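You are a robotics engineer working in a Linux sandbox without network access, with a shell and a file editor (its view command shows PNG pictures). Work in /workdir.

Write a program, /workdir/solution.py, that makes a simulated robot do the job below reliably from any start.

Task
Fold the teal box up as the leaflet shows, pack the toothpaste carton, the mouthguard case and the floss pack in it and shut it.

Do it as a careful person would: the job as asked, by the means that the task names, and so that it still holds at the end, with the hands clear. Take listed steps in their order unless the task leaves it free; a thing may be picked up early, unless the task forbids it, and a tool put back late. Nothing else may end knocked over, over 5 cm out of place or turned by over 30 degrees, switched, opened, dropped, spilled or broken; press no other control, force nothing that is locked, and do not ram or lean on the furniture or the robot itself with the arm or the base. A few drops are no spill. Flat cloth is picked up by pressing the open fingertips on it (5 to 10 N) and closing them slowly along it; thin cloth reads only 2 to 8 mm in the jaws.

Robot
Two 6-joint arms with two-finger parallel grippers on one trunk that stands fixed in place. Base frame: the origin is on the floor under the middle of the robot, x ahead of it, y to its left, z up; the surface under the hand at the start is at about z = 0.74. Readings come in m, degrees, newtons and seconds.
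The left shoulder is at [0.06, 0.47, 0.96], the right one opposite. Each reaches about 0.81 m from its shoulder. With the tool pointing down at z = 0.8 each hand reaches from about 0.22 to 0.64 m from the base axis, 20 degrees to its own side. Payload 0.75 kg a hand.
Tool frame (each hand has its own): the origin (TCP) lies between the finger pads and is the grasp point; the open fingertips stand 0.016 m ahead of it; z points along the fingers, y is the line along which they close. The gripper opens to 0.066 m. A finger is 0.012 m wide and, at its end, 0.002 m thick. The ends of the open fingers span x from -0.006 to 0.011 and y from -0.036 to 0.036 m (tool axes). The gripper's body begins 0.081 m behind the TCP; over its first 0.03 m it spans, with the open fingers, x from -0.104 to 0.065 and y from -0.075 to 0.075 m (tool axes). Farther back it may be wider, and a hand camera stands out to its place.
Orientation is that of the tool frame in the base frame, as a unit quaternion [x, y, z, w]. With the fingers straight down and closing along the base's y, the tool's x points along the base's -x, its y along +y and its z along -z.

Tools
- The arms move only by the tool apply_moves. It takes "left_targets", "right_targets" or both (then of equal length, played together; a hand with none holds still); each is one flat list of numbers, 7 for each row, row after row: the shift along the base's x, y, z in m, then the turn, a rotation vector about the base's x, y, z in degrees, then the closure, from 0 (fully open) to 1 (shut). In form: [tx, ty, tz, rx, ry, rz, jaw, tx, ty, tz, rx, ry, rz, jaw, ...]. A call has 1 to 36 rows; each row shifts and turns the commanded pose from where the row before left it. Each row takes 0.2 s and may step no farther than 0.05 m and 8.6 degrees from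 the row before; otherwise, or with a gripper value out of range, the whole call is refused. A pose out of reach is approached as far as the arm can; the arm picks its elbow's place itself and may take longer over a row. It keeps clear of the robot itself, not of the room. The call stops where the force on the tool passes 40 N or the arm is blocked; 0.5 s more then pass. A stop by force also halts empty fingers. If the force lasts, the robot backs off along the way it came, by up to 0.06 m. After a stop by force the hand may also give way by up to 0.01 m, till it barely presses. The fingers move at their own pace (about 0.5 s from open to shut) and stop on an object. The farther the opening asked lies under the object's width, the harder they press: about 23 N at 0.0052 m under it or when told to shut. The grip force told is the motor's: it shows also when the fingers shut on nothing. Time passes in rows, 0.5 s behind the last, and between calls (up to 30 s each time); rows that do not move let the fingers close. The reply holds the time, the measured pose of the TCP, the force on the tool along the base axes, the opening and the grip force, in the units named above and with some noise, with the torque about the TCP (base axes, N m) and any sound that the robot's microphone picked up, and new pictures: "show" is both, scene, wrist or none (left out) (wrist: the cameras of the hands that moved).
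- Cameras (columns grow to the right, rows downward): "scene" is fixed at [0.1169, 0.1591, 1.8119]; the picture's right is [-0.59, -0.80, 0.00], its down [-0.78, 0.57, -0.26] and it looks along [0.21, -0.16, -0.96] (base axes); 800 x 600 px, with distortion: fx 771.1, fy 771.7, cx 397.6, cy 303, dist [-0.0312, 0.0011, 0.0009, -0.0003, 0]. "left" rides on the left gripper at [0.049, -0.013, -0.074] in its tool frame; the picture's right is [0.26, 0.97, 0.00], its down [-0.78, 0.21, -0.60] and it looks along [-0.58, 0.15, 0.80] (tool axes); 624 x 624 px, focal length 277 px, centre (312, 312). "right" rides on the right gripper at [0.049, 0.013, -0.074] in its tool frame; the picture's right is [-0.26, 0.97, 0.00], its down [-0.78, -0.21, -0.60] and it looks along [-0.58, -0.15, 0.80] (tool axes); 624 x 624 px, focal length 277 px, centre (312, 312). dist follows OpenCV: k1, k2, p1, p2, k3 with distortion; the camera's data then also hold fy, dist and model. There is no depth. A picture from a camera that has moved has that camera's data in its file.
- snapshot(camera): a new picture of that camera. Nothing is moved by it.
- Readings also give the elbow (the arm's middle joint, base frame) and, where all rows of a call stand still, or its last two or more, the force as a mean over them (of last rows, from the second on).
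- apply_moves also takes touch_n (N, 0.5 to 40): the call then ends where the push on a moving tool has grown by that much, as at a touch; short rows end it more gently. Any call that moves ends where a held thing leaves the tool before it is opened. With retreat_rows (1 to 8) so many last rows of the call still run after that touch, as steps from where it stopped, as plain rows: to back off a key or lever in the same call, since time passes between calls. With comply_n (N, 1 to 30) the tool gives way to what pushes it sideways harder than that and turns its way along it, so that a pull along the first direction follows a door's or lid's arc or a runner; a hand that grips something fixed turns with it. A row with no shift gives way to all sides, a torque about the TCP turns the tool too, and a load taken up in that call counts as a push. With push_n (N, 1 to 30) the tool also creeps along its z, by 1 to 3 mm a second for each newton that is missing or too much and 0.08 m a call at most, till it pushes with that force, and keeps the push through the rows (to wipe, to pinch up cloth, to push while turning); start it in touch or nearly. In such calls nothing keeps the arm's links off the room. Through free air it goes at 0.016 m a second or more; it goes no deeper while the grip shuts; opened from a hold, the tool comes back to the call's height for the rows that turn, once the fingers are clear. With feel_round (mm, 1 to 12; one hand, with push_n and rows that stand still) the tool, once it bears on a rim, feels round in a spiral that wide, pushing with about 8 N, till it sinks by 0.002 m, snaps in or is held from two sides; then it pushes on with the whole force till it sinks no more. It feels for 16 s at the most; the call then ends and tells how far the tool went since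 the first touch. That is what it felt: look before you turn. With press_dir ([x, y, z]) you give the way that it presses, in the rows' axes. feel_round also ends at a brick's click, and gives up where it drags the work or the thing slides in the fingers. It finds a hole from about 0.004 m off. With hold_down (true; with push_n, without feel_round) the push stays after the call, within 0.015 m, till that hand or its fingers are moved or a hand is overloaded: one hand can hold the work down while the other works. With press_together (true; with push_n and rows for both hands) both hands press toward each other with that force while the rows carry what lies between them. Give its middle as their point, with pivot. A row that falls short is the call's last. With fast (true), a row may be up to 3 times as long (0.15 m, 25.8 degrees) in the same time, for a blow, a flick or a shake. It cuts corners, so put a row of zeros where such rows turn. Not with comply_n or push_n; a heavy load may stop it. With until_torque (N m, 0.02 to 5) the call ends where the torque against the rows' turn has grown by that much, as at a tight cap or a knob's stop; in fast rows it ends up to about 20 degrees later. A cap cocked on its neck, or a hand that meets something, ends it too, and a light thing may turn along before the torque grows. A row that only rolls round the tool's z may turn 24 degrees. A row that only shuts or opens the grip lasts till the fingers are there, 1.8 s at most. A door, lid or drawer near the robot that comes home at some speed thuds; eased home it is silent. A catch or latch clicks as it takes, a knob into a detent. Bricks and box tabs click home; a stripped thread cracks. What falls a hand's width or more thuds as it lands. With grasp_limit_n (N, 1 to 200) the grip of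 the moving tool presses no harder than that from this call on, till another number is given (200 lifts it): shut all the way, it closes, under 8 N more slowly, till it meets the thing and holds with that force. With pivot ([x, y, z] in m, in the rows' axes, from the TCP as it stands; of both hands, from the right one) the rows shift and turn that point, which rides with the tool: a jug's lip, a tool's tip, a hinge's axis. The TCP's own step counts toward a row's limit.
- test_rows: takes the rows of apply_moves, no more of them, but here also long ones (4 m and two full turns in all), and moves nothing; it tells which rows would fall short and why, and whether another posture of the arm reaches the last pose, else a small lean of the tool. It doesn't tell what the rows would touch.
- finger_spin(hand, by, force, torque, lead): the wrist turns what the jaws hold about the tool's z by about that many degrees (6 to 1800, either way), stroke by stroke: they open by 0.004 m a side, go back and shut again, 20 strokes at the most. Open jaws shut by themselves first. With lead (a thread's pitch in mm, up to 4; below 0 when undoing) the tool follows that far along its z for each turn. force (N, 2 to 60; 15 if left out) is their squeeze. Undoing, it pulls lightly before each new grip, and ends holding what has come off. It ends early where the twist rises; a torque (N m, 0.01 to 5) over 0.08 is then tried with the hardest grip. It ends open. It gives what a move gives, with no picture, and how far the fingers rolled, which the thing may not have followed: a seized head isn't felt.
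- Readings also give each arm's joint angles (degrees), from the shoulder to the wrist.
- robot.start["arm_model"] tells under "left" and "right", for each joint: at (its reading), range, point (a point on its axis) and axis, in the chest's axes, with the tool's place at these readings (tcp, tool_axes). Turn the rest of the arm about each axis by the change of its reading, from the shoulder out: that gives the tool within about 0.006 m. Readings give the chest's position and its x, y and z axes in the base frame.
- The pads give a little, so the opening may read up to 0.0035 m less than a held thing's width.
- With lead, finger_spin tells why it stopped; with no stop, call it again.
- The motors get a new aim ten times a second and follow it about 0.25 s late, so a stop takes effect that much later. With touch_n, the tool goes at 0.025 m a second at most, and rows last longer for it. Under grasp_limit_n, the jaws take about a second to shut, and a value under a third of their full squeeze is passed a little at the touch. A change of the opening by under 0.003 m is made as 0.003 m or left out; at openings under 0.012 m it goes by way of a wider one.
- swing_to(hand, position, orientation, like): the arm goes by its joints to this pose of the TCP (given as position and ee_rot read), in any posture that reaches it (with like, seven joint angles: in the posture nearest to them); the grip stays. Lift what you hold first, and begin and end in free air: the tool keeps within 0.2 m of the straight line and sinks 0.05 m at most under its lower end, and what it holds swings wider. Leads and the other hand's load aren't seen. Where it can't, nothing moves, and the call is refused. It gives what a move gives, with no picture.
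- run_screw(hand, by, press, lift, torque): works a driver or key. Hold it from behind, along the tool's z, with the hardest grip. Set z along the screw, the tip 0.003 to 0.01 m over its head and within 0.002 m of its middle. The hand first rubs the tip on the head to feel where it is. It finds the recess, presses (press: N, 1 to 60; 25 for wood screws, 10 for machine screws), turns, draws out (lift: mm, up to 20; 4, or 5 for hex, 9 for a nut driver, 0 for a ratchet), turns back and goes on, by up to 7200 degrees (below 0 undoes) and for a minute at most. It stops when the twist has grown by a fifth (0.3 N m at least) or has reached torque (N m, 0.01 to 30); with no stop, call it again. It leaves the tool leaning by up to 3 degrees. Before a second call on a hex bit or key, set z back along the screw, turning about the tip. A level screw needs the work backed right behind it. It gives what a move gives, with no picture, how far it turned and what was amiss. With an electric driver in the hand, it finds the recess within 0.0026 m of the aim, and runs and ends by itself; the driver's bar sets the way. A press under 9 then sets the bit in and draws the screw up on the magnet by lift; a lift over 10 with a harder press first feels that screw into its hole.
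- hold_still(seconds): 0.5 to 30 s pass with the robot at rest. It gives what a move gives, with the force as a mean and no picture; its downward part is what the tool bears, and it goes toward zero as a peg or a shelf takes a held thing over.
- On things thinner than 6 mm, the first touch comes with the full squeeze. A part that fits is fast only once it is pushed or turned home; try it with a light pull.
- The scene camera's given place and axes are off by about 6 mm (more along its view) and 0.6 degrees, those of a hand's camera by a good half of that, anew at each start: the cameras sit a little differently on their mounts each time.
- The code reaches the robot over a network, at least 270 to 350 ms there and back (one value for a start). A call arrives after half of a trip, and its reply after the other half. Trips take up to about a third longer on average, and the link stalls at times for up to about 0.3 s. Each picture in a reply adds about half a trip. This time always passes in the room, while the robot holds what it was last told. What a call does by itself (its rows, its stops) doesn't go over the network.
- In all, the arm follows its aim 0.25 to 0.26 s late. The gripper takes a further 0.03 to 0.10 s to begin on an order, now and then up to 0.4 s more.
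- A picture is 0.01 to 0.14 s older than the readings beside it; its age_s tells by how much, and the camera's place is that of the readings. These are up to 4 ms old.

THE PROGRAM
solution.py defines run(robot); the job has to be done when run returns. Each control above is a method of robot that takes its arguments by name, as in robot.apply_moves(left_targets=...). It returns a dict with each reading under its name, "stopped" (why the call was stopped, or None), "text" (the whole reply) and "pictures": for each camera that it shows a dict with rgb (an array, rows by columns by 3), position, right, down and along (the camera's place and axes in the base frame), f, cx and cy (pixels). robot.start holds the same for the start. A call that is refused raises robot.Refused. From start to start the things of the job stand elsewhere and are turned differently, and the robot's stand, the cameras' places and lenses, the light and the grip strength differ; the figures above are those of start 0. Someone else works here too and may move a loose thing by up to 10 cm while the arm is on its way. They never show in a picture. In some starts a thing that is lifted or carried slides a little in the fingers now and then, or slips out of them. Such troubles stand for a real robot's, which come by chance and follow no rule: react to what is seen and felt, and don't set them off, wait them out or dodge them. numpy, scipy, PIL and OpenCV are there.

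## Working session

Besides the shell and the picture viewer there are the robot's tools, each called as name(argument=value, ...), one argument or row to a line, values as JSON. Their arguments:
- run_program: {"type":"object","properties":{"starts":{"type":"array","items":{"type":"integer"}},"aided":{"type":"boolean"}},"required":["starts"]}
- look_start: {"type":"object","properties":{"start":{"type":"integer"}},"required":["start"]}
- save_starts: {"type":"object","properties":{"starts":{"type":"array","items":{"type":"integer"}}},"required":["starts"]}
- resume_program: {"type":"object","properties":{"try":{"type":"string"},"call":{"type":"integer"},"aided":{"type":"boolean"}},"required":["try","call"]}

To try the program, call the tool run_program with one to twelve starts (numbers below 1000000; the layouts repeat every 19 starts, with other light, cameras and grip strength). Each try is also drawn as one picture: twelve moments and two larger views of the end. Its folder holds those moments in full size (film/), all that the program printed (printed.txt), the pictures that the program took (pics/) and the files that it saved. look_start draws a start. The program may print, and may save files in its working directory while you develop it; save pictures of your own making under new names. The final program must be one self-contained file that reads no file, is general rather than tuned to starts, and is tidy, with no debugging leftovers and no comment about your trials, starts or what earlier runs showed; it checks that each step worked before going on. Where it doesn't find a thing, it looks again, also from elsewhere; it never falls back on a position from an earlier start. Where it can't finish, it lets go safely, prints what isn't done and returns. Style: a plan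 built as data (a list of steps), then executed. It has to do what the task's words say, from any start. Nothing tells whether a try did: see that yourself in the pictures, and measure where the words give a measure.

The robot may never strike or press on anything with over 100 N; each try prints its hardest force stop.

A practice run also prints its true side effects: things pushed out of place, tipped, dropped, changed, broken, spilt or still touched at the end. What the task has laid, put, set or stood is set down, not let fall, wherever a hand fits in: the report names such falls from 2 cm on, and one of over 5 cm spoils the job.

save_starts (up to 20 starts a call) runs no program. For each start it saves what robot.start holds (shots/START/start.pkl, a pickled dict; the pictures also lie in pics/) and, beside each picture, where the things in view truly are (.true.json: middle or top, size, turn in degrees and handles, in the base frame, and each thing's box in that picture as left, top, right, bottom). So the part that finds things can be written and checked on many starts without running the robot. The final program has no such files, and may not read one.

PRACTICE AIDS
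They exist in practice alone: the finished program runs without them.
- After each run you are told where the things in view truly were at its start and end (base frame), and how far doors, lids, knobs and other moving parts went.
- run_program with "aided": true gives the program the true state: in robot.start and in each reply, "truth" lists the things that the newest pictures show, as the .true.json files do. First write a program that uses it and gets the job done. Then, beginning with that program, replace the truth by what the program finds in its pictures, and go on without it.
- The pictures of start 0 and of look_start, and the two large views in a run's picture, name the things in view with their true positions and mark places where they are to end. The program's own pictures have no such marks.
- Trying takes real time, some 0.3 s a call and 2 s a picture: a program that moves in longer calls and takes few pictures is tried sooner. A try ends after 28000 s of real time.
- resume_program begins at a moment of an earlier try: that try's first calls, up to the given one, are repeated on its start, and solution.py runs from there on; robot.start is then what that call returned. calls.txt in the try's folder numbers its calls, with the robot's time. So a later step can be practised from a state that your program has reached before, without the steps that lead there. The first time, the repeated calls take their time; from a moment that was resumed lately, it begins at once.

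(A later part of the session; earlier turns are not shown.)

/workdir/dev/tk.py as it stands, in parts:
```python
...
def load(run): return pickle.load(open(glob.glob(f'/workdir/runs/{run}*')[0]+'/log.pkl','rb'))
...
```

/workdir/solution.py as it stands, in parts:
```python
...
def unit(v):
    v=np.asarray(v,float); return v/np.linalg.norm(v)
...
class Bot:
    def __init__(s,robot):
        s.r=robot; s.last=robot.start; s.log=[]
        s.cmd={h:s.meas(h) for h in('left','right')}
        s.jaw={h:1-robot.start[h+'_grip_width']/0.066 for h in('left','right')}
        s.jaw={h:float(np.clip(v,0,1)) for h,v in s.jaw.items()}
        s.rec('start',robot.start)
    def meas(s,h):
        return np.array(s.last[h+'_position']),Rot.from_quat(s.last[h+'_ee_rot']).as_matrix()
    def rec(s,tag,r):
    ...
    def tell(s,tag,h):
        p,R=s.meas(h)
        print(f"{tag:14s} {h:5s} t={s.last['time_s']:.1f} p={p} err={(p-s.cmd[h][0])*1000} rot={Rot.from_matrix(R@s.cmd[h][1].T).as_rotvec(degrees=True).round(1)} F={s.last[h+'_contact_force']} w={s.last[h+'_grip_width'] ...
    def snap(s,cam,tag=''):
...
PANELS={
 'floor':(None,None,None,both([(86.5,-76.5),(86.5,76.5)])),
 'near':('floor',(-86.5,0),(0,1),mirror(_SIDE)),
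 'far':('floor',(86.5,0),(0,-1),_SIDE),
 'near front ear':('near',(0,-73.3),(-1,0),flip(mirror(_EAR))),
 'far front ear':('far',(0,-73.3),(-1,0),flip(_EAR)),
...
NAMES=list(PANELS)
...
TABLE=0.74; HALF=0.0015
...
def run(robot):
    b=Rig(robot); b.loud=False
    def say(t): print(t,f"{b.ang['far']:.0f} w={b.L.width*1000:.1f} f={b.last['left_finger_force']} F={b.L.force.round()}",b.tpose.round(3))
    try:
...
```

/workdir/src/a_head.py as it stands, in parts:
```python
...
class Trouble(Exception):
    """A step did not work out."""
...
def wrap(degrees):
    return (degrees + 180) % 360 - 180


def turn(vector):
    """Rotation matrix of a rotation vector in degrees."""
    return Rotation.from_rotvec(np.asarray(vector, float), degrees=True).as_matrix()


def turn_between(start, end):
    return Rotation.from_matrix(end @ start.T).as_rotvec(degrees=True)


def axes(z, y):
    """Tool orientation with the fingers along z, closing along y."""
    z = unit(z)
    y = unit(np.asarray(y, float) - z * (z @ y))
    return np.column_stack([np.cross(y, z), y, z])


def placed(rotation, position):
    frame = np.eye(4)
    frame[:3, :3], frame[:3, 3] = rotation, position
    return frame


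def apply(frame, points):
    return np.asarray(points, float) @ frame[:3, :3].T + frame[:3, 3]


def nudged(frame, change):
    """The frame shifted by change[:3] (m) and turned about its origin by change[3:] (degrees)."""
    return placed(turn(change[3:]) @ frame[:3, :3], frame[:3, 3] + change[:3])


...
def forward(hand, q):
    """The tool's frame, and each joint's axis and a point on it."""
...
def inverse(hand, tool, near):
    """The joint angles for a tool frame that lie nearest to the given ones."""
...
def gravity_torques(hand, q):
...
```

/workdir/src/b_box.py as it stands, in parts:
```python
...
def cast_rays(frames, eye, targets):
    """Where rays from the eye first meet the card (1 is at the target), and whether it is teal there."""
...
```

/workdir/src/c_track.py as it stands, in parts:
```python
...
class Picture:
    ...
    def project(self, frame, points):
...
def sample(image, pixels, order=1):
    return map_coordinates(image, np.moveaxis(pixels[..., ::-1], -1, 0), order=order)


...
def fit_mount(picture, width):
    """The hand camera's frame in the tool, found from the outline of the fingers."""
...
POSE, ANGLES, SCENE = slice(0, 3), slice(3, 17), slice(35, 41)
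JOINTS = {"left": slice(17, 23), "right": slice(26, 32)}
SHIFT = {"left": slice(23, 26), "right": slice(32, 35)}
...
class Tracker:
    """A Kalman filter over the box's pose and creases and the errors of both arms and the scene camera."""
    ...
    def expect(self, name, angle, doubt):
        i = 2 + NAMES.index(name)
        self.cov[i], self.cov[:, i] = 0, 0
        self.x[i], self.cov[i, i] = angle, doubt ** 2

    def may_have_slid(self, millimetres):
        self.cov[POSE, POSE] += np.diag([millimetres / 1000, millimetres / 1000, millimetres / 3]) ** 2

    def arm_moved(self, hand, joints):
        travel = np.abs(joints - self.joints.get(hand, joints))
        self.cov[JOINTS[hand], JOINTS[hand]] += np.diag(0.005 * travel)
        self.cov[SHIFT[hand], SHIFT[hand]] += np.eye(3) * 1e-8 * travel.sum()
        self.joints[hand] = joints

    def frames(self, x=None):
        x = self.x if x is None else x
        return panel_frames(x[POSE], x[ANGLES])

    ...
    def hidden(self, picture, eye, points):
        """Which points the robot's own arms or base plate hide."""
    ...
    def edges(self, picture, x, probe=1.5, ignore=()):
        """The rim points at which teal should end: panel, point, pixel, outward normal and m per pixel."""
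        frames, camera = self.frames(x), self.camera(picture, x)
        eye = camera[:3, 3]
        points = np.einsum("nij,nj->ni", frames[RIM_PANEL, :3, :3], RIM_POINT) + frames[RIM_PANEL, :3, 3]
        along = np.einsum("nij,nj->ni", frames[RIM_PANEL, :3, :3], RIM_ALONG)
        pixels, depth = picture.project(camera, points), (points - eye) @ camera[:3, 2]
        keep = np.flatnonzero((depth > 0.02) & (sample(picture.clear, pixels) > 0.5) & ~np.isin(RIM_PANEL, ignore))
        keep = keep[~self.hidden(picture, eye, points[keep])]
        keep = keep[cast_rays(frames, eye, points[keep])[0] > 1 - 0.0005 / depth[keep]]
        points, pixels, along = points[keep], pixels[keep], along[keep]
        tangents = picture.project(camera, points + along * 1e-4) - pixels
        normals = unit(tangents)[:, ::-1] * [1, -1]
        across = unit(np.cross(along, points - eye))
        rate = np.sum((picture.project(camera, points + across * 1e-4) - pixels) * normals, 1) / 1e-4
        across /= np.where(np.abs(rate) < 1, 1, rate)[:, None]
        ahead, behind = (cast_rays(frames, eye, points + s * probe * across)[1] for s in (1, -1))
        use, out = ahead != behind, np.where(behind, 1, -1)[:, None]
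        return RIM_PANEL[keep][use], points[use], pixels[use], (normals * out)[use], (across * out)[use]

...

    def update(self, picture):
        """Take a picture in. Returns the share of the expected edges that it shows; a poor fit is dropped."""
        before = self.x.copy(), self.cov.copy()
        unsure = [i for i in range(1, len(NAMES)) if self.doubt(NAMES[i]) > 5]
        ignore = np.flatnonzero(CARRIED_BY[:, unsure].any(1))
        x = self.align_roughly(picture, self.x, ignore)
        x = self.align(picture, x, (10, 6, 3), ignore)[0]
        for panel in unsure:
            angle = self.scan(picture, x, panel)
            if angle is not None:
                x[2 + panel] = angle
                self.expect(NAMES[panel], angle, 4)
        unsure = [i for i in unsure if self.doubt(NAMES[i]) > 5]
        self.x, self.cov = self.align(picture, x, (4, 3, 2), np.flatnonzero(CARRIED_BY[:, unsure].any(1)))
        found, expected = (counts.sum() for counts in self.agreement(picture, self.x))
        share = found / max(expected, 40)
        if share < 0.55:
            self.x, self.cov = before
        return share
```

View /workdir/v/a.png

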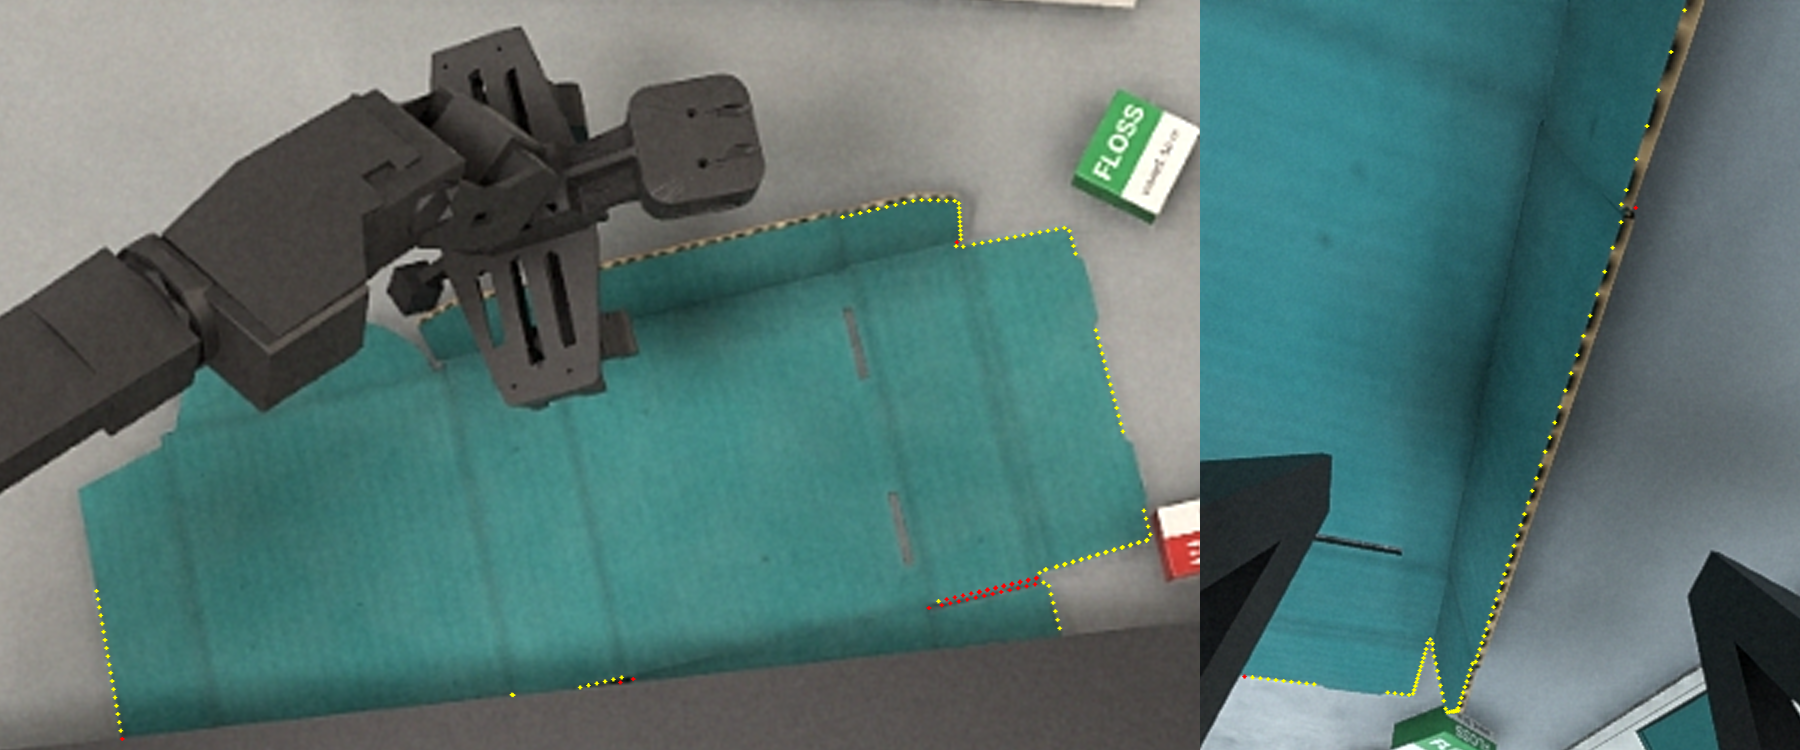

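```bash
cd /workdir/src; python3 - <<'E'
s=open('c_track.py').read()
s=s.replace("""        use, out = ahead != behind, np.where(behind, 1, -1)[:, None]
""","""        out = np.where(behind, 1, -1)[:, None]
        lit = np.cross(along, frames[RIM_PANEL[keep], :3, 2])[:, 2] > 0.3
        use = (ahead != behind) & (lit | ~cast_rays(frames, eye, points + 2.5 * probe * out * across)[1])
""")
s=s.replace("""    def update(self, picture):""","""    def search(self, picture, turns):
        \"\"\"Look for the box all over the table, turned by any of these angles from its last known yaw.\"\"\"
        camera, cell = self.camera(picture), 0.004
        eye, pose = camera[:3, 3], self.x[POSE].copy()
        grid = np.stack([*np.meshgrid(np.arange(-0.3, 1.1, cell), np.arange(-0.9, 0.9, cell)), ], -1)
        ground = np.concatenate([grid, np.full_like(grid[..., :1], TABLE)], -1)
        view = sample((picture.teal - 0.5) * picture.clear, picture.project(camera, ground))
        view[self.hidden(picture, eye, ground.reshape(-1, 3)).reshape(view.shape)] = 0
        shape = np.zeros((181, 181), np.uint8)
        for frame, name in zip(self.frames(), NAMES):
            rays = apply(frame, [(x / 1000, y / 1000, 0) for x, y in PANELS[name][3]]) - eye
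            shadow = eye[:2] + rays[:, :2] * (TABLE - eye[2]) / rays[:, 2:]
            cv2.fillConvexPoly(shape, np.int32(np.round((shadow - pose[:2]) / cell + 90)), 1)
        pattern = 2 * shape.astype(np.float32) - cv2.dilate(shape, np.ones((11, 11)))
        matches = []
        for angle in turns:
            turned = cv2.warpAffine(pattern, cv2.getRotationMatrix2D((90, 90), -float(angle), 1), (181, 181))
            _, score, _, (column, row) = cv2.minMaxLoc(cv2.matchTemplate(view, turned, cv2.TM_CCORR))
            matches.append((score, *grid[row + 90, column + 90], wrap(pose[2] + angle)))
        self.x[POSE] = max(matches)[1:]
        self.cov[POSE], self.cov[:, POSE] = 0, 0
        self.may_have_slid(10)

    def update(self, picture):""")
s=s.replace("np.stack([*np.meshgrid(np.arange(-0.3, 1.1, cell), np.arange(-0.9, 0.9, cell)), ], -1)","np.stack(np.meshgrid(np.arange(-0.3, 1.1, cell), np.arange(-0.9, 0.9, cell)), -1)")
open('c_track.py','w').write(s)
E
cat > d_rig.py <<'E'

# ---------------------------------------------------------------- moving

DEAD_BAND = np.array([0.15, 1.05, 0.37, 0.12, 0.2, 0.1])
SAG = np.array([0, 0.18, 0.03, 0.3, 0.15, 0])
DOWN = axes(-EZ, EY)


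@dataclass
class Way:
    """A place for the middle of the fingertips (base frame), the tool's axes and the opening (mm)."""
    position: np.ndarray
    rotation: np.ndarray
    opening: float = None


class Spot:
    """Axes that lie on the table, in which ways are given in mm."""

    def __init__(self, x, y, yaw):
        self.pose = np.array([x, y, yaw])
        self.frame = placed(turn(EZ * yaw), [x, y, TABLE])

    def __call__(self, point, rotation, opening=None):
        return Way(apply(self.frame, np.divide(point, 1000)), self.frame[:3, :3] @ rotation, opening)

    def local(self, position):
        return (position - self.frame[:3, 3]) @ self.frame[:3, :3] * 1000


class Arm:
    """Turns ways into rows, making up for the joints' friction, sag and reading errors."""

    def __init__(self, hand, tracker, reading):
        self.hand, self.tracker, self.slack = hand, tracker, np.zeros(6)
        self.read(reading)
        self.settle()
        self.opening = self.width

    def read(self, reading):
        joints = np.array(reading[self.hand + "_joint angles"])[[0, 1, 3, 4, 5, 6]] * JOINT_SIGN[self.hand]
        tool, joint_axes, points = forward(self.hand, joints)
        slopes = np.cross(joint_axes, tool[:3, 3] - points)
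        miss = reading[self.hand + "_position"] - tool[:3, 3]
        self.joints = joints + np.degrees(slopes @ np.linalg.solve(slopes.T @ slopes + 0.01 * np.eye(3), miss))
        self.tracker.arm_moved(self.hand, self.joints)
        self.width = reading[self.hand + "_grip_width"] * 1000
        self.force = np.array(reading[self.hand + "_contact_force"])

    def command_for(self, joints):
        return forward(self.hand, joints + self.slack - SAG * gravity_torques(self.hand, joints))[0]

    def settle(self):
        """Take the arm's present place as the one that its command stands for."""
        self.goal = self.joints
        self.command = self.command_for(self.goal)

    def way_at(self, joints):
        tool = self.tracker.tool(self.hand, joints)
        return Way(apply(tool, FINGERTIP), tool[:3, :3])

    def here(self):
        return self.way_at(self.joints)

    def joints_for(self, way, near):
        error, shift = self.tracker.x[JOINTS[self.hand]], self.tracker.x[SHIFT[self.hand]]
        tool = placed(way.rotation, way.position - way.rotation @ FINGERTIP - shift)
        return inverse(self.hand, tool, near + error) - error

    def rows(self, ways, step, degrees):
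        rows, start = [], self.way_at(self.goal)
        for way in ways:
            self.opening = self.opening if way.opening is None else way.opening
            closure = float(np.clip(1 - self.opening / OPEN, 0, 1))
            shift, swing = way.position - start.position, turn_between(start.rotation, way.rotation)
            count = int(np.ceil(max(1, np.linalg.norm(shift) * 1000 / step, np.linalg.norm(swing) / degrees)))
            for part in np.arange(1, count + 1) / count:
                between = Way(start.position + shift * part, turn(swing * part) @ start.rotation)
                joints = self.joints_for(between, self.goal)
                self.slack = np.clip(self.slack + 10 * (joints - self.goal), -DEAD_BAND, DEAD_BAND)
                self.goal, command = joints, self.command_for(joints)
                row = np.r_[command[:3, 3] - self.command[:3, 3], turn_between(self.command[:3, :3], command[:3, :3])]
                pieces = int(np.ceil(max(1, np.linalg.norm(row[:3]) / 0.0495, np.linalg.norm(row[3:]) / 8.5)))
                rows += [[*map(float, row / pieces), closure]] * pieces
                self.command = command
            start = way
        return rows


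class Rig:
    """The robot with its cameras."""

    PARKED = {"left": (0.27, 0.55, 1.03), "right": (0.27, -0.5, 1.03)}

    def __init__(self, robot):
        self.robot, self.tracker = robot, Tracker()
        self.arms = {hand: Arm(hand, self.tracker, robot.start) for hand in HANDS}
        self.reply = robot.start

    def call(self, control, **arguments):
        self.reply = getattr(self.robot, control)(**arguments)
        if "left_position" in self.reply:
            for arm in self.arms.values():
                arm.read(self.reply)
        return self.reply

    def move(self, step=40, degrees=7.5, pressing=False, options=None, **ways):
        """Lead one or both hands through their ways. Returns whether they went all the way."""
        rows = {hand: self.arms[hand].rows(ways[hand], step, degrees) for hand in ways}
        count, whole = max(map(len, rows.values())), True
        for part in rows.values():
            part += [[0] * 6 + part[-1][6:]] * (count - len(part))
        for first in range(0, count, 36):
            targets = {hand + "_targets": sum(part[first:first + 36], []) for hand, part in rows.items()}
            reply = self.call("apply_moves", **targets, **(options or {}))
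            if reply["stopped"] or "out of reach" in reply["text"]:
                whole = False
                break
        if not (whole and pressing):
            for hand in ways:
                self.arms[hand].settle()
        return whole

    def wait(self, seconds):
        self.call("hold_still", seconds=seconds)

    def picture(self, camera):
        return Picture(camera, self.call("snapshot", camera=camera)["pictures"][camera])

    def look(self, camera):
        return self.tracker.update(self.picture(camera))

    def box(self):
        return Spot(*self.tracker.x[POSE])

    def travel(self, **ways):
        """Go to a way over the top of everything on the table."""
        routes = {}
        for hand, way in ways.items():
            here = self.arms[hand].here()
            height = max(TABLE + 0.12, here.position[2], way.position[2])
            routes[hand] = [Way(np.r_[here.position[:2], max(here.position[2], TABLE + 0.12)], here.rotation),
                            Way(np.r_[way.position[:2], max(way.position[2], TABLE + 0.12)], way.rotation, way.opening),
                            way]
        return self.move(**routes)

    def park(self, *hands):
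        """Clear the scene camera's view."""
        ways = {hand: Way(np.array(self.PARKED[hand]), axes(-EZ, EX if hand == "left" else -EX)) for hand in hands}
        away = {hand: way for hand, way in ways.items()
                if np.linalg.norm(self.arms[hand].here().position - way.position) > 0.03}
        if away:
            self.travel(**away)

E
cat > e_steps.py <<'E'

# ---------------------------------------------------------------- the steps

def lean(x, y):
    """The fingers' direction when the hand leans by these angles toward X and toward Y."""
    return unit([-sin(x) / cos(x), -sin(y) / cos(y), -1])


def find_box(rig, turns=range(-45, 46, 3)):
    """Take a clear look at the box from above, searching the table if it isn't where it was."""
    rig.park(*HANDS)
    picture = rig.picture("scene")
    if rig.tracker.update(picture) < 0.7:
        rig.tracker.search(picture, turns)
        if rig.tracker.update(picture) < 0.55:
            raise Trouble("the box is not in sight")


def get_ready(rig):
    for hand in HANDS:
        picture = Picture(hand, rig.robot.start["pictures"][hand])
        rig.tracker.mount[hand] = fit_mount(picture, rig.arms[hand].width)[0]
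    rig.park(*HANDS)
    rig.tracker.x[POSE] = 0.35, 0.15, 0
    rig.tracker.search(rig.picture("scene"), range(-180, 180, 3))
    find_box(rig)


def slide_blank(rig, goal):
    """Press both fingertips on the floor and draw the blank to its place."""
    for _ in range(4):
        box = rig.box()
        miss = goal - box.pose
        if np.hypot(*miss[:2]) < 0.012 and abs(miss[2]) < 5:
            return
        tool = axes(-EZ, EX)
        rig.travel(left=box((0, 50, 70), tool, OPEN))
        rig.look("left")
        box = rig.box()
        rig.move(left=[box((0, 50, 12), tool)])
        rig.move(left=[box((0, 50, -1), tool)], step=4, pressing=True)
        rig.move(left=[Spot(*goal)((0, 50, -1), tool)], step=10, degrees=3, pressing=True)
        rig.move(left=[Spot(*goal)((0, 50, 40), tool)])
        rig.tracker.x[POSE] = goal
        rig.tracker.may_have_slid(20)
        find_box(rig)


@dataclass
class Flap:
    """A panel that lies flat, and how to take it: at a point of its crease, from which it reaches outward."""
    name: str
    hand: str
    point: tuple
    outward: tuple
    width: float
    closing: int

    def way(self, box, out, up, elevation, opening, slant=0):
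        """The fingertips' middle in the plane across the crease; the hand rises from it at that elevation."""
        u = np.array([*self.outward, 0.0])
        y = self.closing * (sin(elevation) * u - cos(elevation) * EZ)
        tool = axes(-(cos(elevation) * u + sin(elevation) * EZ), y) @ turn(-EY * slant)
        return box(np.array([*self.point, up]) + out * u, tool, opening)

    def astride(self, box, out, up, tilt, gap, opening):
        """The inner fingertip at that place, with the outer one a gap farther out and raised by the tilt."""
        return self.way(box, out + gap / 2 * cos(tilt), up + gap / 2 * sin(tilt), 90 + tilt, opening)


def prise_up(rig, flap):
    """Pinch a flat panel between its crease and its edge, and tip it up."""
    hand, gap = flap.hand, flap.width + 13
    tilt = -np.degrees(4.6 / gap)
    rig.travel(**{hand: flap.astride(rig.box(), -9.5, 70, tilt, gap, gap)})
    rig.look(hand)
    rig.move(**{hand: [flap.astride(rig.box(), -9.5, 18, tilt, gap, gap)]}, step=15)
    rig.look(hand)
    box = rig.box()
    rig.move(**{hand: [flap.astride(box, -9.5, -6, tilt, gap, gap)]}, step=4, pressing=True)
    rig.move(**{hand: [flap.astride(box, -9.5, -6, tilt, gap, 0)]}, pressing=True, options={"grasp_limit_n": 8})
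    held = flap.width - 3
    rig.move(**{hand: [flap.astride(box, -2.5, -6, t, held, 0) for t in np.linspace(tilt, 50, 8)[1:]]},
             degrees=8, pressing=True)
    rig.wait(2)
    rig.move(**{hand: [flap.astride(box, -2.5, -6, 50, held, OPEN)] * 2 + [flap.astride(box, -2.5, 60, 50, held, OPEN)]})
    rig.tracker.may_have_slid(5)
    rig.tracker.expect(flap.name, 25, 12)
    rig.move(**{hand: [flap.way(box, 28, 70, 65, OPEN, 15)]})
    rig.look(hand)


def fold_over(rig, flap, angle, goal):
    """Clamp a raised panel and bend it past upright, sliding the box to the goal on the way."""
    hand, box, reach = flap.hand, rig.box(), flap.width - 15
    out = flap.width - 37

    def clamped(spot, elevation, opening=0):
        return flap.way(spot, reach * cos(elevation), HALF_CARD + reach * sin(elevation), elevation, opening, 15)

    rig.move(**{hand: [flap.way(box, out + 12, 18.5, 65, OPEN, 15), flap.way(box, out, 17.5, 65, OPEN, 15)]}, step=12)
    rig.move(**{hand: [flap.way(box, out, 17.5, 65, 0, 15), clamped(box, 65)]}, step=5, pressing=True,
             options={"grasp_limit_n": 200})
    there = Spot(*goal)
    rig.move(**{hand: [clamped(box, 90), clamped(there, 90)]}, step=12, degrees=4, pressing=True)
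    rig.move(**{hand: [clamped(there, e) for e in np.linspace(90, angle, 10)[1:]]}, pressing=True)
    rig.wait(5)
    rig.move(**{hand: [clamped(there, e) for e in np.linspace(angle, 90, 9)[1:]] + [clamped(there, 90, 30)] * 2})
    rig.move(**{hand: [flap.way(there, 0, 90, 90, 30, 15)]})
    rig.tracker.x[POSE] = goal
    rig.tracker.may_have_slid(12)
    rig.tracker.expect(flap.name, 0.65 * (angle - 10), 10)
    find_box(rig)


FAR_SIDE = Flap("far side", "left", (86.5, 20), (1, 0), 53, 1)
NEAR_SIDE = Flap("near side", "left", (-86.5, 20), (-1, 0), 53, -1)

E
cat > f_plan.py <<'E'

PLAN = [
    (get_ready,),
    (slide_blank, (0.325, 0.10, 0)),
    (prise_up, FAR_SIDE),
    (fold_over, FAR_SIDE, 146, (0.325, 0.10, 0)),
    (slide_blank, (0.395, 0.10, 8)),
    (prise_up, NEAR_SIDE),
    (fold_over, NEAR_SIDE, 146, (0.35, 0.04, 0)),
]
E
cat > /workdir/dev/harness.py <<'E'

# ---- dev harness
import pickle, base64, copy, zlib, traceback
np.set_printoptions(precision=3, suppress=True, linewidth=200)
TRUE={'left side':'near side','right side':'far side','left front ear':'near front ear','right front ear':'far front ear','left back ear':'near back ear','right back ear':'far back ear','front wall':'front wall','wall top':'wall top','inner wall':'inner wall','back wall':'back wall','lid':'lid','left lid wing':'near wing','right lid wing':'far wing','lid flap':'flap'}
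SHORT=dict(zip(NAMES[1:],'ns fs nfe ffe nbe fbe front top inner back lid nw fw flap'.split()))
def truth_of(things):
    T={t['name']:t for t in things}
    ang={TRUE[n[9:]]:t['now'] for n,t in T.items() if n[9:] in TRUE}
    b=T.get('teal box')
    return (np.array([*b['centre'][:2],b['yaw'],b['tilt']]) if b else None),ang
def state_of(rig):
    return copy.deepcopy(dict(tracker=rig.tracker.__dict__,arms={h:{k:v for k,v in a.__dict__.items() if k!='tracker'} for h,a in rig.arms.items()},
        rest={k:v for k,v in rig.__dict__.items() if k not in('robot','tracker','arms','reply','log','marks','calls')}))
def restore(rig,st):
    rig.tracker.__dict__.update(st['tracker']); rig.__dict__.update(st['rest'])
    for h,a in rig.arms.items(): a.__dict__.update(st['arms'][h])
class DevRig(Rig):
    def __init__(s,robot):
        super().__init__(robot); s.log=[('start',robot.start,None)]; s.marks={}; s.calls=0
    def call(s,control,**a):
        before=state_of(s); r=super().call(control,**a); s.calls+=1; s.log.append((s.calls,r,before))
        txt=r['text']
        if r.get('stopped'): print(s.calls,'STOP',r['stopped'])
        if 'out of reach' in txt: print(s.calls,'REACH',txt.split('out of reach')[1][:200])
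        if 'sound' in txt: print(s.calls,'SOUND',txt.split('sound')[1].split('\n')[0])
        return r
    def move(s,*a,**k):
        if WATCH: k['options']={**(k.get('options') or {}),'show':'both'} if k.get('pressing') else k.get('options')
        ok=super().move(*a,**k)
        if k.get('pressing') and WATCH:
            for h in HANDS:
                if h in k:
                    arm=s.arms[h]; print(f'  {s.calls} {h[0]} err',(s.box().frame[:3,:3].T@(arm.here().position-arm.way_at(arm.goal).position)*1000).round(1),'F',arm.force.round().astype(int),f'w={arm.width:.1f}',s.tell())
        return ok
    def tell(s,est=False):
        r=s.reply
        if not r.get('truth'): return ''
        p,a=truth_of(r['truth']); out=''
        if p is not None: out+=(f'd{((s.tracker.x[POSE]-p[:3])*[1000,1000,1]).round(1)}' if est else f'{p}')
        for n in NAMES[1:]:
            if n in a and (abs(a[n])>1.5 or est and abs(s.tracker.angle(n))>2): out+=f' {SHORT[n]}={a[n]:.0f}'+(f'({s.tracker.angle(n):.0f})' if est and abs(s.tracker.angle(n)-a[n])>1.5 else '')
        return out
_update=Tracker.update
def run(robot):
    rig=DevRig(robot); first=0
    def update(t,p):
        sh=_update(t,p); print(f'  {rig.calls} see {p.camera} {sh:.2f}',rig.tell(True)); return sh
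    Tracker.update=update
    if RESUME:
        first,rig.calls,st=pickle.loads(zlib.decompress(base64.b64decode(RESUME))); restore(rig,st)
        if 'left_position' in robot.start:
            for a in rig.arms.values(): a.read(robot.start)
    try:
        for i,(f,*a) in list(enumerate(PLAN))[first:LAST]:
            rig.marks[i]=(rig.calls,state_of(rig)); print(f"== {i} {f.__name__} call {rig.calls} t={rig.reply.get('time_s')}")
            f(rig,*a)
        rig.marks[i+1]=(rig.calls,state_of(rig)); print(f"== {i+1} END call {rig.calls}",rig.tracker.x[POSE])
    except Exception: traceback.print_exc(file=__import__('sys').stdout)
    finally:
        pickle.dump(rig.marks,open('marks.pkl','wb')); pickle.dump(rig.log,open('log.pkl','wb'))
E
cat > /workdir/dev/build.py <<'E'
"""build.py [--from RUN STEP [AS]] [--last N] [--watch]"""
import sys,glob,pickle,zlib,base64
a=sys.argv[1:]; src=''.join(open(f).read() for f in sorted(glob.glob('/workdir/src/?_*.py')))
res=None
if '--from' in a:
    i=a.index('--from'); d=glob.glob(f'/workdir/runs/{a[i+1]}*')[0]; k=int(a[i+2]); calls,st=pickle.load(open(d+'/marks.pkl','rb'))[k]
    if len(a)>i+3 and a[i+3].isdigit(): k=int(a[i+3])
    res=base64.b64encode(zlib.compress(pickle.dumps((k,calls,st)))).decode(); print('resume',d.split('/')[-1],'call',calls)
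last=int(a[a.index('--last')+1]) if '--last' in a else None
open('/workdir/solution.py','w').write(src+f'\nRESUME={res!r}\nLAST={last}\nWATCH={"--watch" in a}\n'+open('/workdir/dev/harness.py').read())
E
cat > /workdir/dev/dry.py <<'E'
"""kinematic dry run: perfect robot, no pictures; reports limits and clearances"""
import sys,glob,itertools
for f in sorted(glob.glob('/workdir/src/?_*.py')): exec(open(f).read())
np.set_printoptions(precision=3, suppress=True, linewidth=200)
BOXES=[(-35,35,-75,75,-111,-78),(-30,30,-38,38,-150,-111),(-125,-30,-25,25,-150,-85),(30,67,-28,28,-105,-72),(-35,35,-35,35,-235,-150)]
def cloud():
    P=[]
    for b in BOXES:
        g=np.array(list(itertools.product(*[np.linspace(b[2*i],b[2*i+1],max(2,int((b[2*i+1]-b[2*i])/12)+1)) for i in range(3)])))
        P.append(g[np.any([(g[:,i]==b[2*i])|(g[:,i]==b[2*i+1]) for i in range(3)],0)])
    return np.vstack(P)/1000
BODY=cloud()
from scipy.spatial import cKDTree
class Fake:
    class Refused(Exception): pass
    def __init__(s):
        s.q={'left':np.array([-51.8,16.3,78.8,0,85.5,-51.8]),'right':np.array([29,16.6,81.3,0,82.8,28.9])}; s.w={h:0.066 for h in HANDS}; s.t=0; s.worst={}; s.start=s.rep(); s.tag=''
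    def rep(s):
        r={'stopped':None,'text':'','time_s':s.t}
        for h in HANDS:
            r[h+'_joint angles']=np.insert(s.q[h]*JOINT_SIGN[h],2,0); r[h+'_position']=forward(h,s.q[h])[0][:3,3]; r[h+'_grip_width']=s.w[h]; r[h+'_contact_force']=[0,0,0]; r[h+'_finger_force']=0
        return r
    def note(s,k,v,lim):
        if v<lim and v<s.worst.get(k,(1e9,))[0]: s.worst[k]=(round(float(v),1),s.n)
    n=0
    def apply_moves(s,left_targets=None,right_targets=None,**kw):
        T={h:np.reshape(v,(-1,7)) for h,v in zip(HANDS,(left_targets,right_targets)) if v is not None}; s.n+=1
        for i in range(len(next(iter(T.values())))):
            s.t+=0.2
            for h in T:
                f=nudged(forward(h,s.q[h])[0],T[h][i,:6]); q=inverse(h,f,s.q[h]); s.note(h[0]+' jump',-np.abs(q-s.q[h]).max(),-20); s.q[h]=q; s.w[h]=0.066*(1-T[h][i,6])
                for j in range(6): s.note(f'{h[0]} q{j+1}',min(q[j]-JOINT_LOW[j],JOINT_HIGH[j]-q[j]),4)
                s.note(h[0]+' sing',abs(q[4]),12)
            P={h:apply(forward(h,s.q[h])[0],BODY) for h in HANDS}
            s.note('hands',cKDTree(P['left']).query(P['right'])[0].min()*1000,40)
            F=s.rig.tracker.frames()
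            for h in T:
                p=P[h]; s.note(h[0]+' table',(p[:,2].min()-TABLE)*1000,15)
                s.note(h[0]+' plate',np.maximum(p[:,0]-0.18,p[:,2]-0.833).min()*1000,15)
                s.note(h[0]+' leaflet',((0.51-p[:,0])*cos(31)+(p[:,2]-TABLE)*sin(31)).min()*1000,15)
                for k in range(1,15):
                    if F[k][2,2]<0.95 or F[k][2,3]>TABLE+0.01:
                        l=(p-F[k][:3,3])@F[k][:3,:3]; s.note(f'{h[0]} {NAMES[k]}',(l@PLANES[k,:,:3].T-PLANES[k,:,3]).max(1).min()*1000,10)
        s.t+=0.85
        return s.rep()
    def hold_still(s,seconds): s.t+=seconds; return s.rep()
DEAD_BAND=DEAD_BAND*0; SAG=SAG*0
def look(rig,cam):
    for n in NAMES[1:]: rig.tracker.expect(n,rig.tracker.angle(n),1)
    return 1
Rig.look=look
def find_box(rig,*a,**k): rig.park(*HANDS); look(rig,0)
fake=Fake(); rig=Rig(fake); fake.rig=rig; rig.tracker.x[POSE]=0.35,0.2,-20
for i,(f,*a) in enumerate(PLAN):
    fake.worst={}; fake.n=0
    if i==0: rig.park(*HANDS)
    else: f(rig,*a)
    print(i,f.__name__,f't={fake.t:.0f}',fake.worst)
E
cd /workdir; python3 dev/dry.py
```

```text
0 get_ready t=4 {}
1 slide_blank t=18 {}
2 prise_up t=36 {}
3 fold_over t=58 {'l leaflet': (4.0, 1), 'l jump': (-37.4, 5), 'l table': (6.8, 4), 'l plate': (13.7, 4)}
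4 slide_blank t=72 {}
5 prise_up t=90 {'l jump': (-20.2, 7)}
6 fold_over t=113 {'l plate': (-16.8, 1), 'l table': (6.8, 4)}
```

```bash
cd /workdir/src; python3 - <<'E'
s=open('e_steps.py').read()
a=s.index("    held = flap.width - 3"); b=s.index("FAR_SIDE =")
s=s[:a]+'''    held = flap.width - 3

    def stroke(start, end, gap, opening):
        tilts = np.linspace(start, end, 8)[1:]
        return {hand: [flap.astride(box, -2.5, -6, t, gap, opening) for t in tilts]}

    rig.move(**stroke(tilt, 50, held, 0), degrees=8, pressing=True)
    rig.wait(1.5)
    rig.move(**stroke(50, 4, gap, gap), degrees=8, pressing=True)
    rig.move(**{hand: [flap.astride(box, -2.5, -6, 4, held, 0)]}, pressing=True)
    rig.move(**stroke(4, 50, held, 0), degrees=8, pressing=True)
    rig.wait(1.5)
    rig.move(**{hand: [flap.astride(box, -2.5, -6, 50, held, OPEN)] * 2 + [flap.astride(box, -2.5, 50, 40, held, OPEN),
                                                                         flap.way(box, 20, 75, 80, OPEN)]})
    rig.tracker.may_have_slid(5)
    rig.tracker.expect(flap.name, 40, 12)
    rig.look(hand)


def fold_over(rig, flap, angle, goal):
    """Clamp a raised panel and bend it past upright, sliding the box to the goal on the way."""
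    hand, box, reach = flap.hand, rig.box(), flap.width - 15
    rest = rig.tracker.angle(flap.name)
    out, up = (flap.width - 20) * cos(rest), flap.width * sin(rest) - 11

    def clamped(spot, elevation, opening=0):
        return flap.way(spot, reach * cos(elevation), HALF_CARD + reach * sin(elevation), elevation, opening)

    rig.move(**{hand: [flap.way(box, out, up, 80, OPEN)]}, step=12)
    rig.move(**{hand: [flap.way(box, out, up, 80, 0), clamped(box, 80)]}, step=5, pressing=True,
             options={"grasp_limit_n": 200})
    there = Spot(*goal)
    rig.move(**{hand: [clamped(box, 90), clamped(there, 90)]}, step=12, degrees=4, pressing=True)
    rig.move(**{hand: [clamped(there, e) for e in np.linspace(90, angle, 10)[1:]]}, pressing=True)
    rig.wait(5)
    rig.move(**{hand: [clamped(there, e) for e in np.linspace(angle, 90, 9)[1:]] + [clamped(there, 90, 30)] * 2})
    rig.move(**{hand: [flap.way(there, 0, 90, 90, 30)]})
    rig.tracker.x[POSE] = goal
    rig.tracker.may_have_slid(12)
    rig.tracker.expect(flap.name, 0.65 * (angle - 10), 10)
    find_box(rig)


'''+s[b:]
s=s.replace("def way(self, box, out, up, elevation, opening, slant=0):","def way(self, box, out, up, elevation, opening):").replace(" @ turn(-EY * slant)","")
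s=s.replace("(86.5, 20)","(86.5, 35)").replace("(-86.5, 20)","(-86.5, 35)")
open('e_steps.py','w').write(s)
s=open('f_plan.py').read()
s=s.replace("146, (0.325, 0.10, 0)),\n    (slide_blank, (0.395, 0.10, 8)),","146, (0.385, 0.13, 5)),").replace("(0.35, 0.04, 0)","(0.33, 0.11, 0)").replace("(0.325, 0.10, 0)","(0.335, 0.13, 0)")
open('f_plan.py','w').write(s)
E
cd ..; python3 dev/dry.py; python3 dev/build.py --watch
```

```text
0 get_ready t=4 {}
1 slide_blank t=18 {}
2 prise_up t=40 {'l jump': (-23.3, 5)}
3 fold_over t=62 {'l table': (13.1, 4)}
4 prise_up t=84 {'l plate': (7.5, 3)}
5 fold_over t=106 {'l plate': (9.6, 1), 'l table': (13.1, 4)}
```

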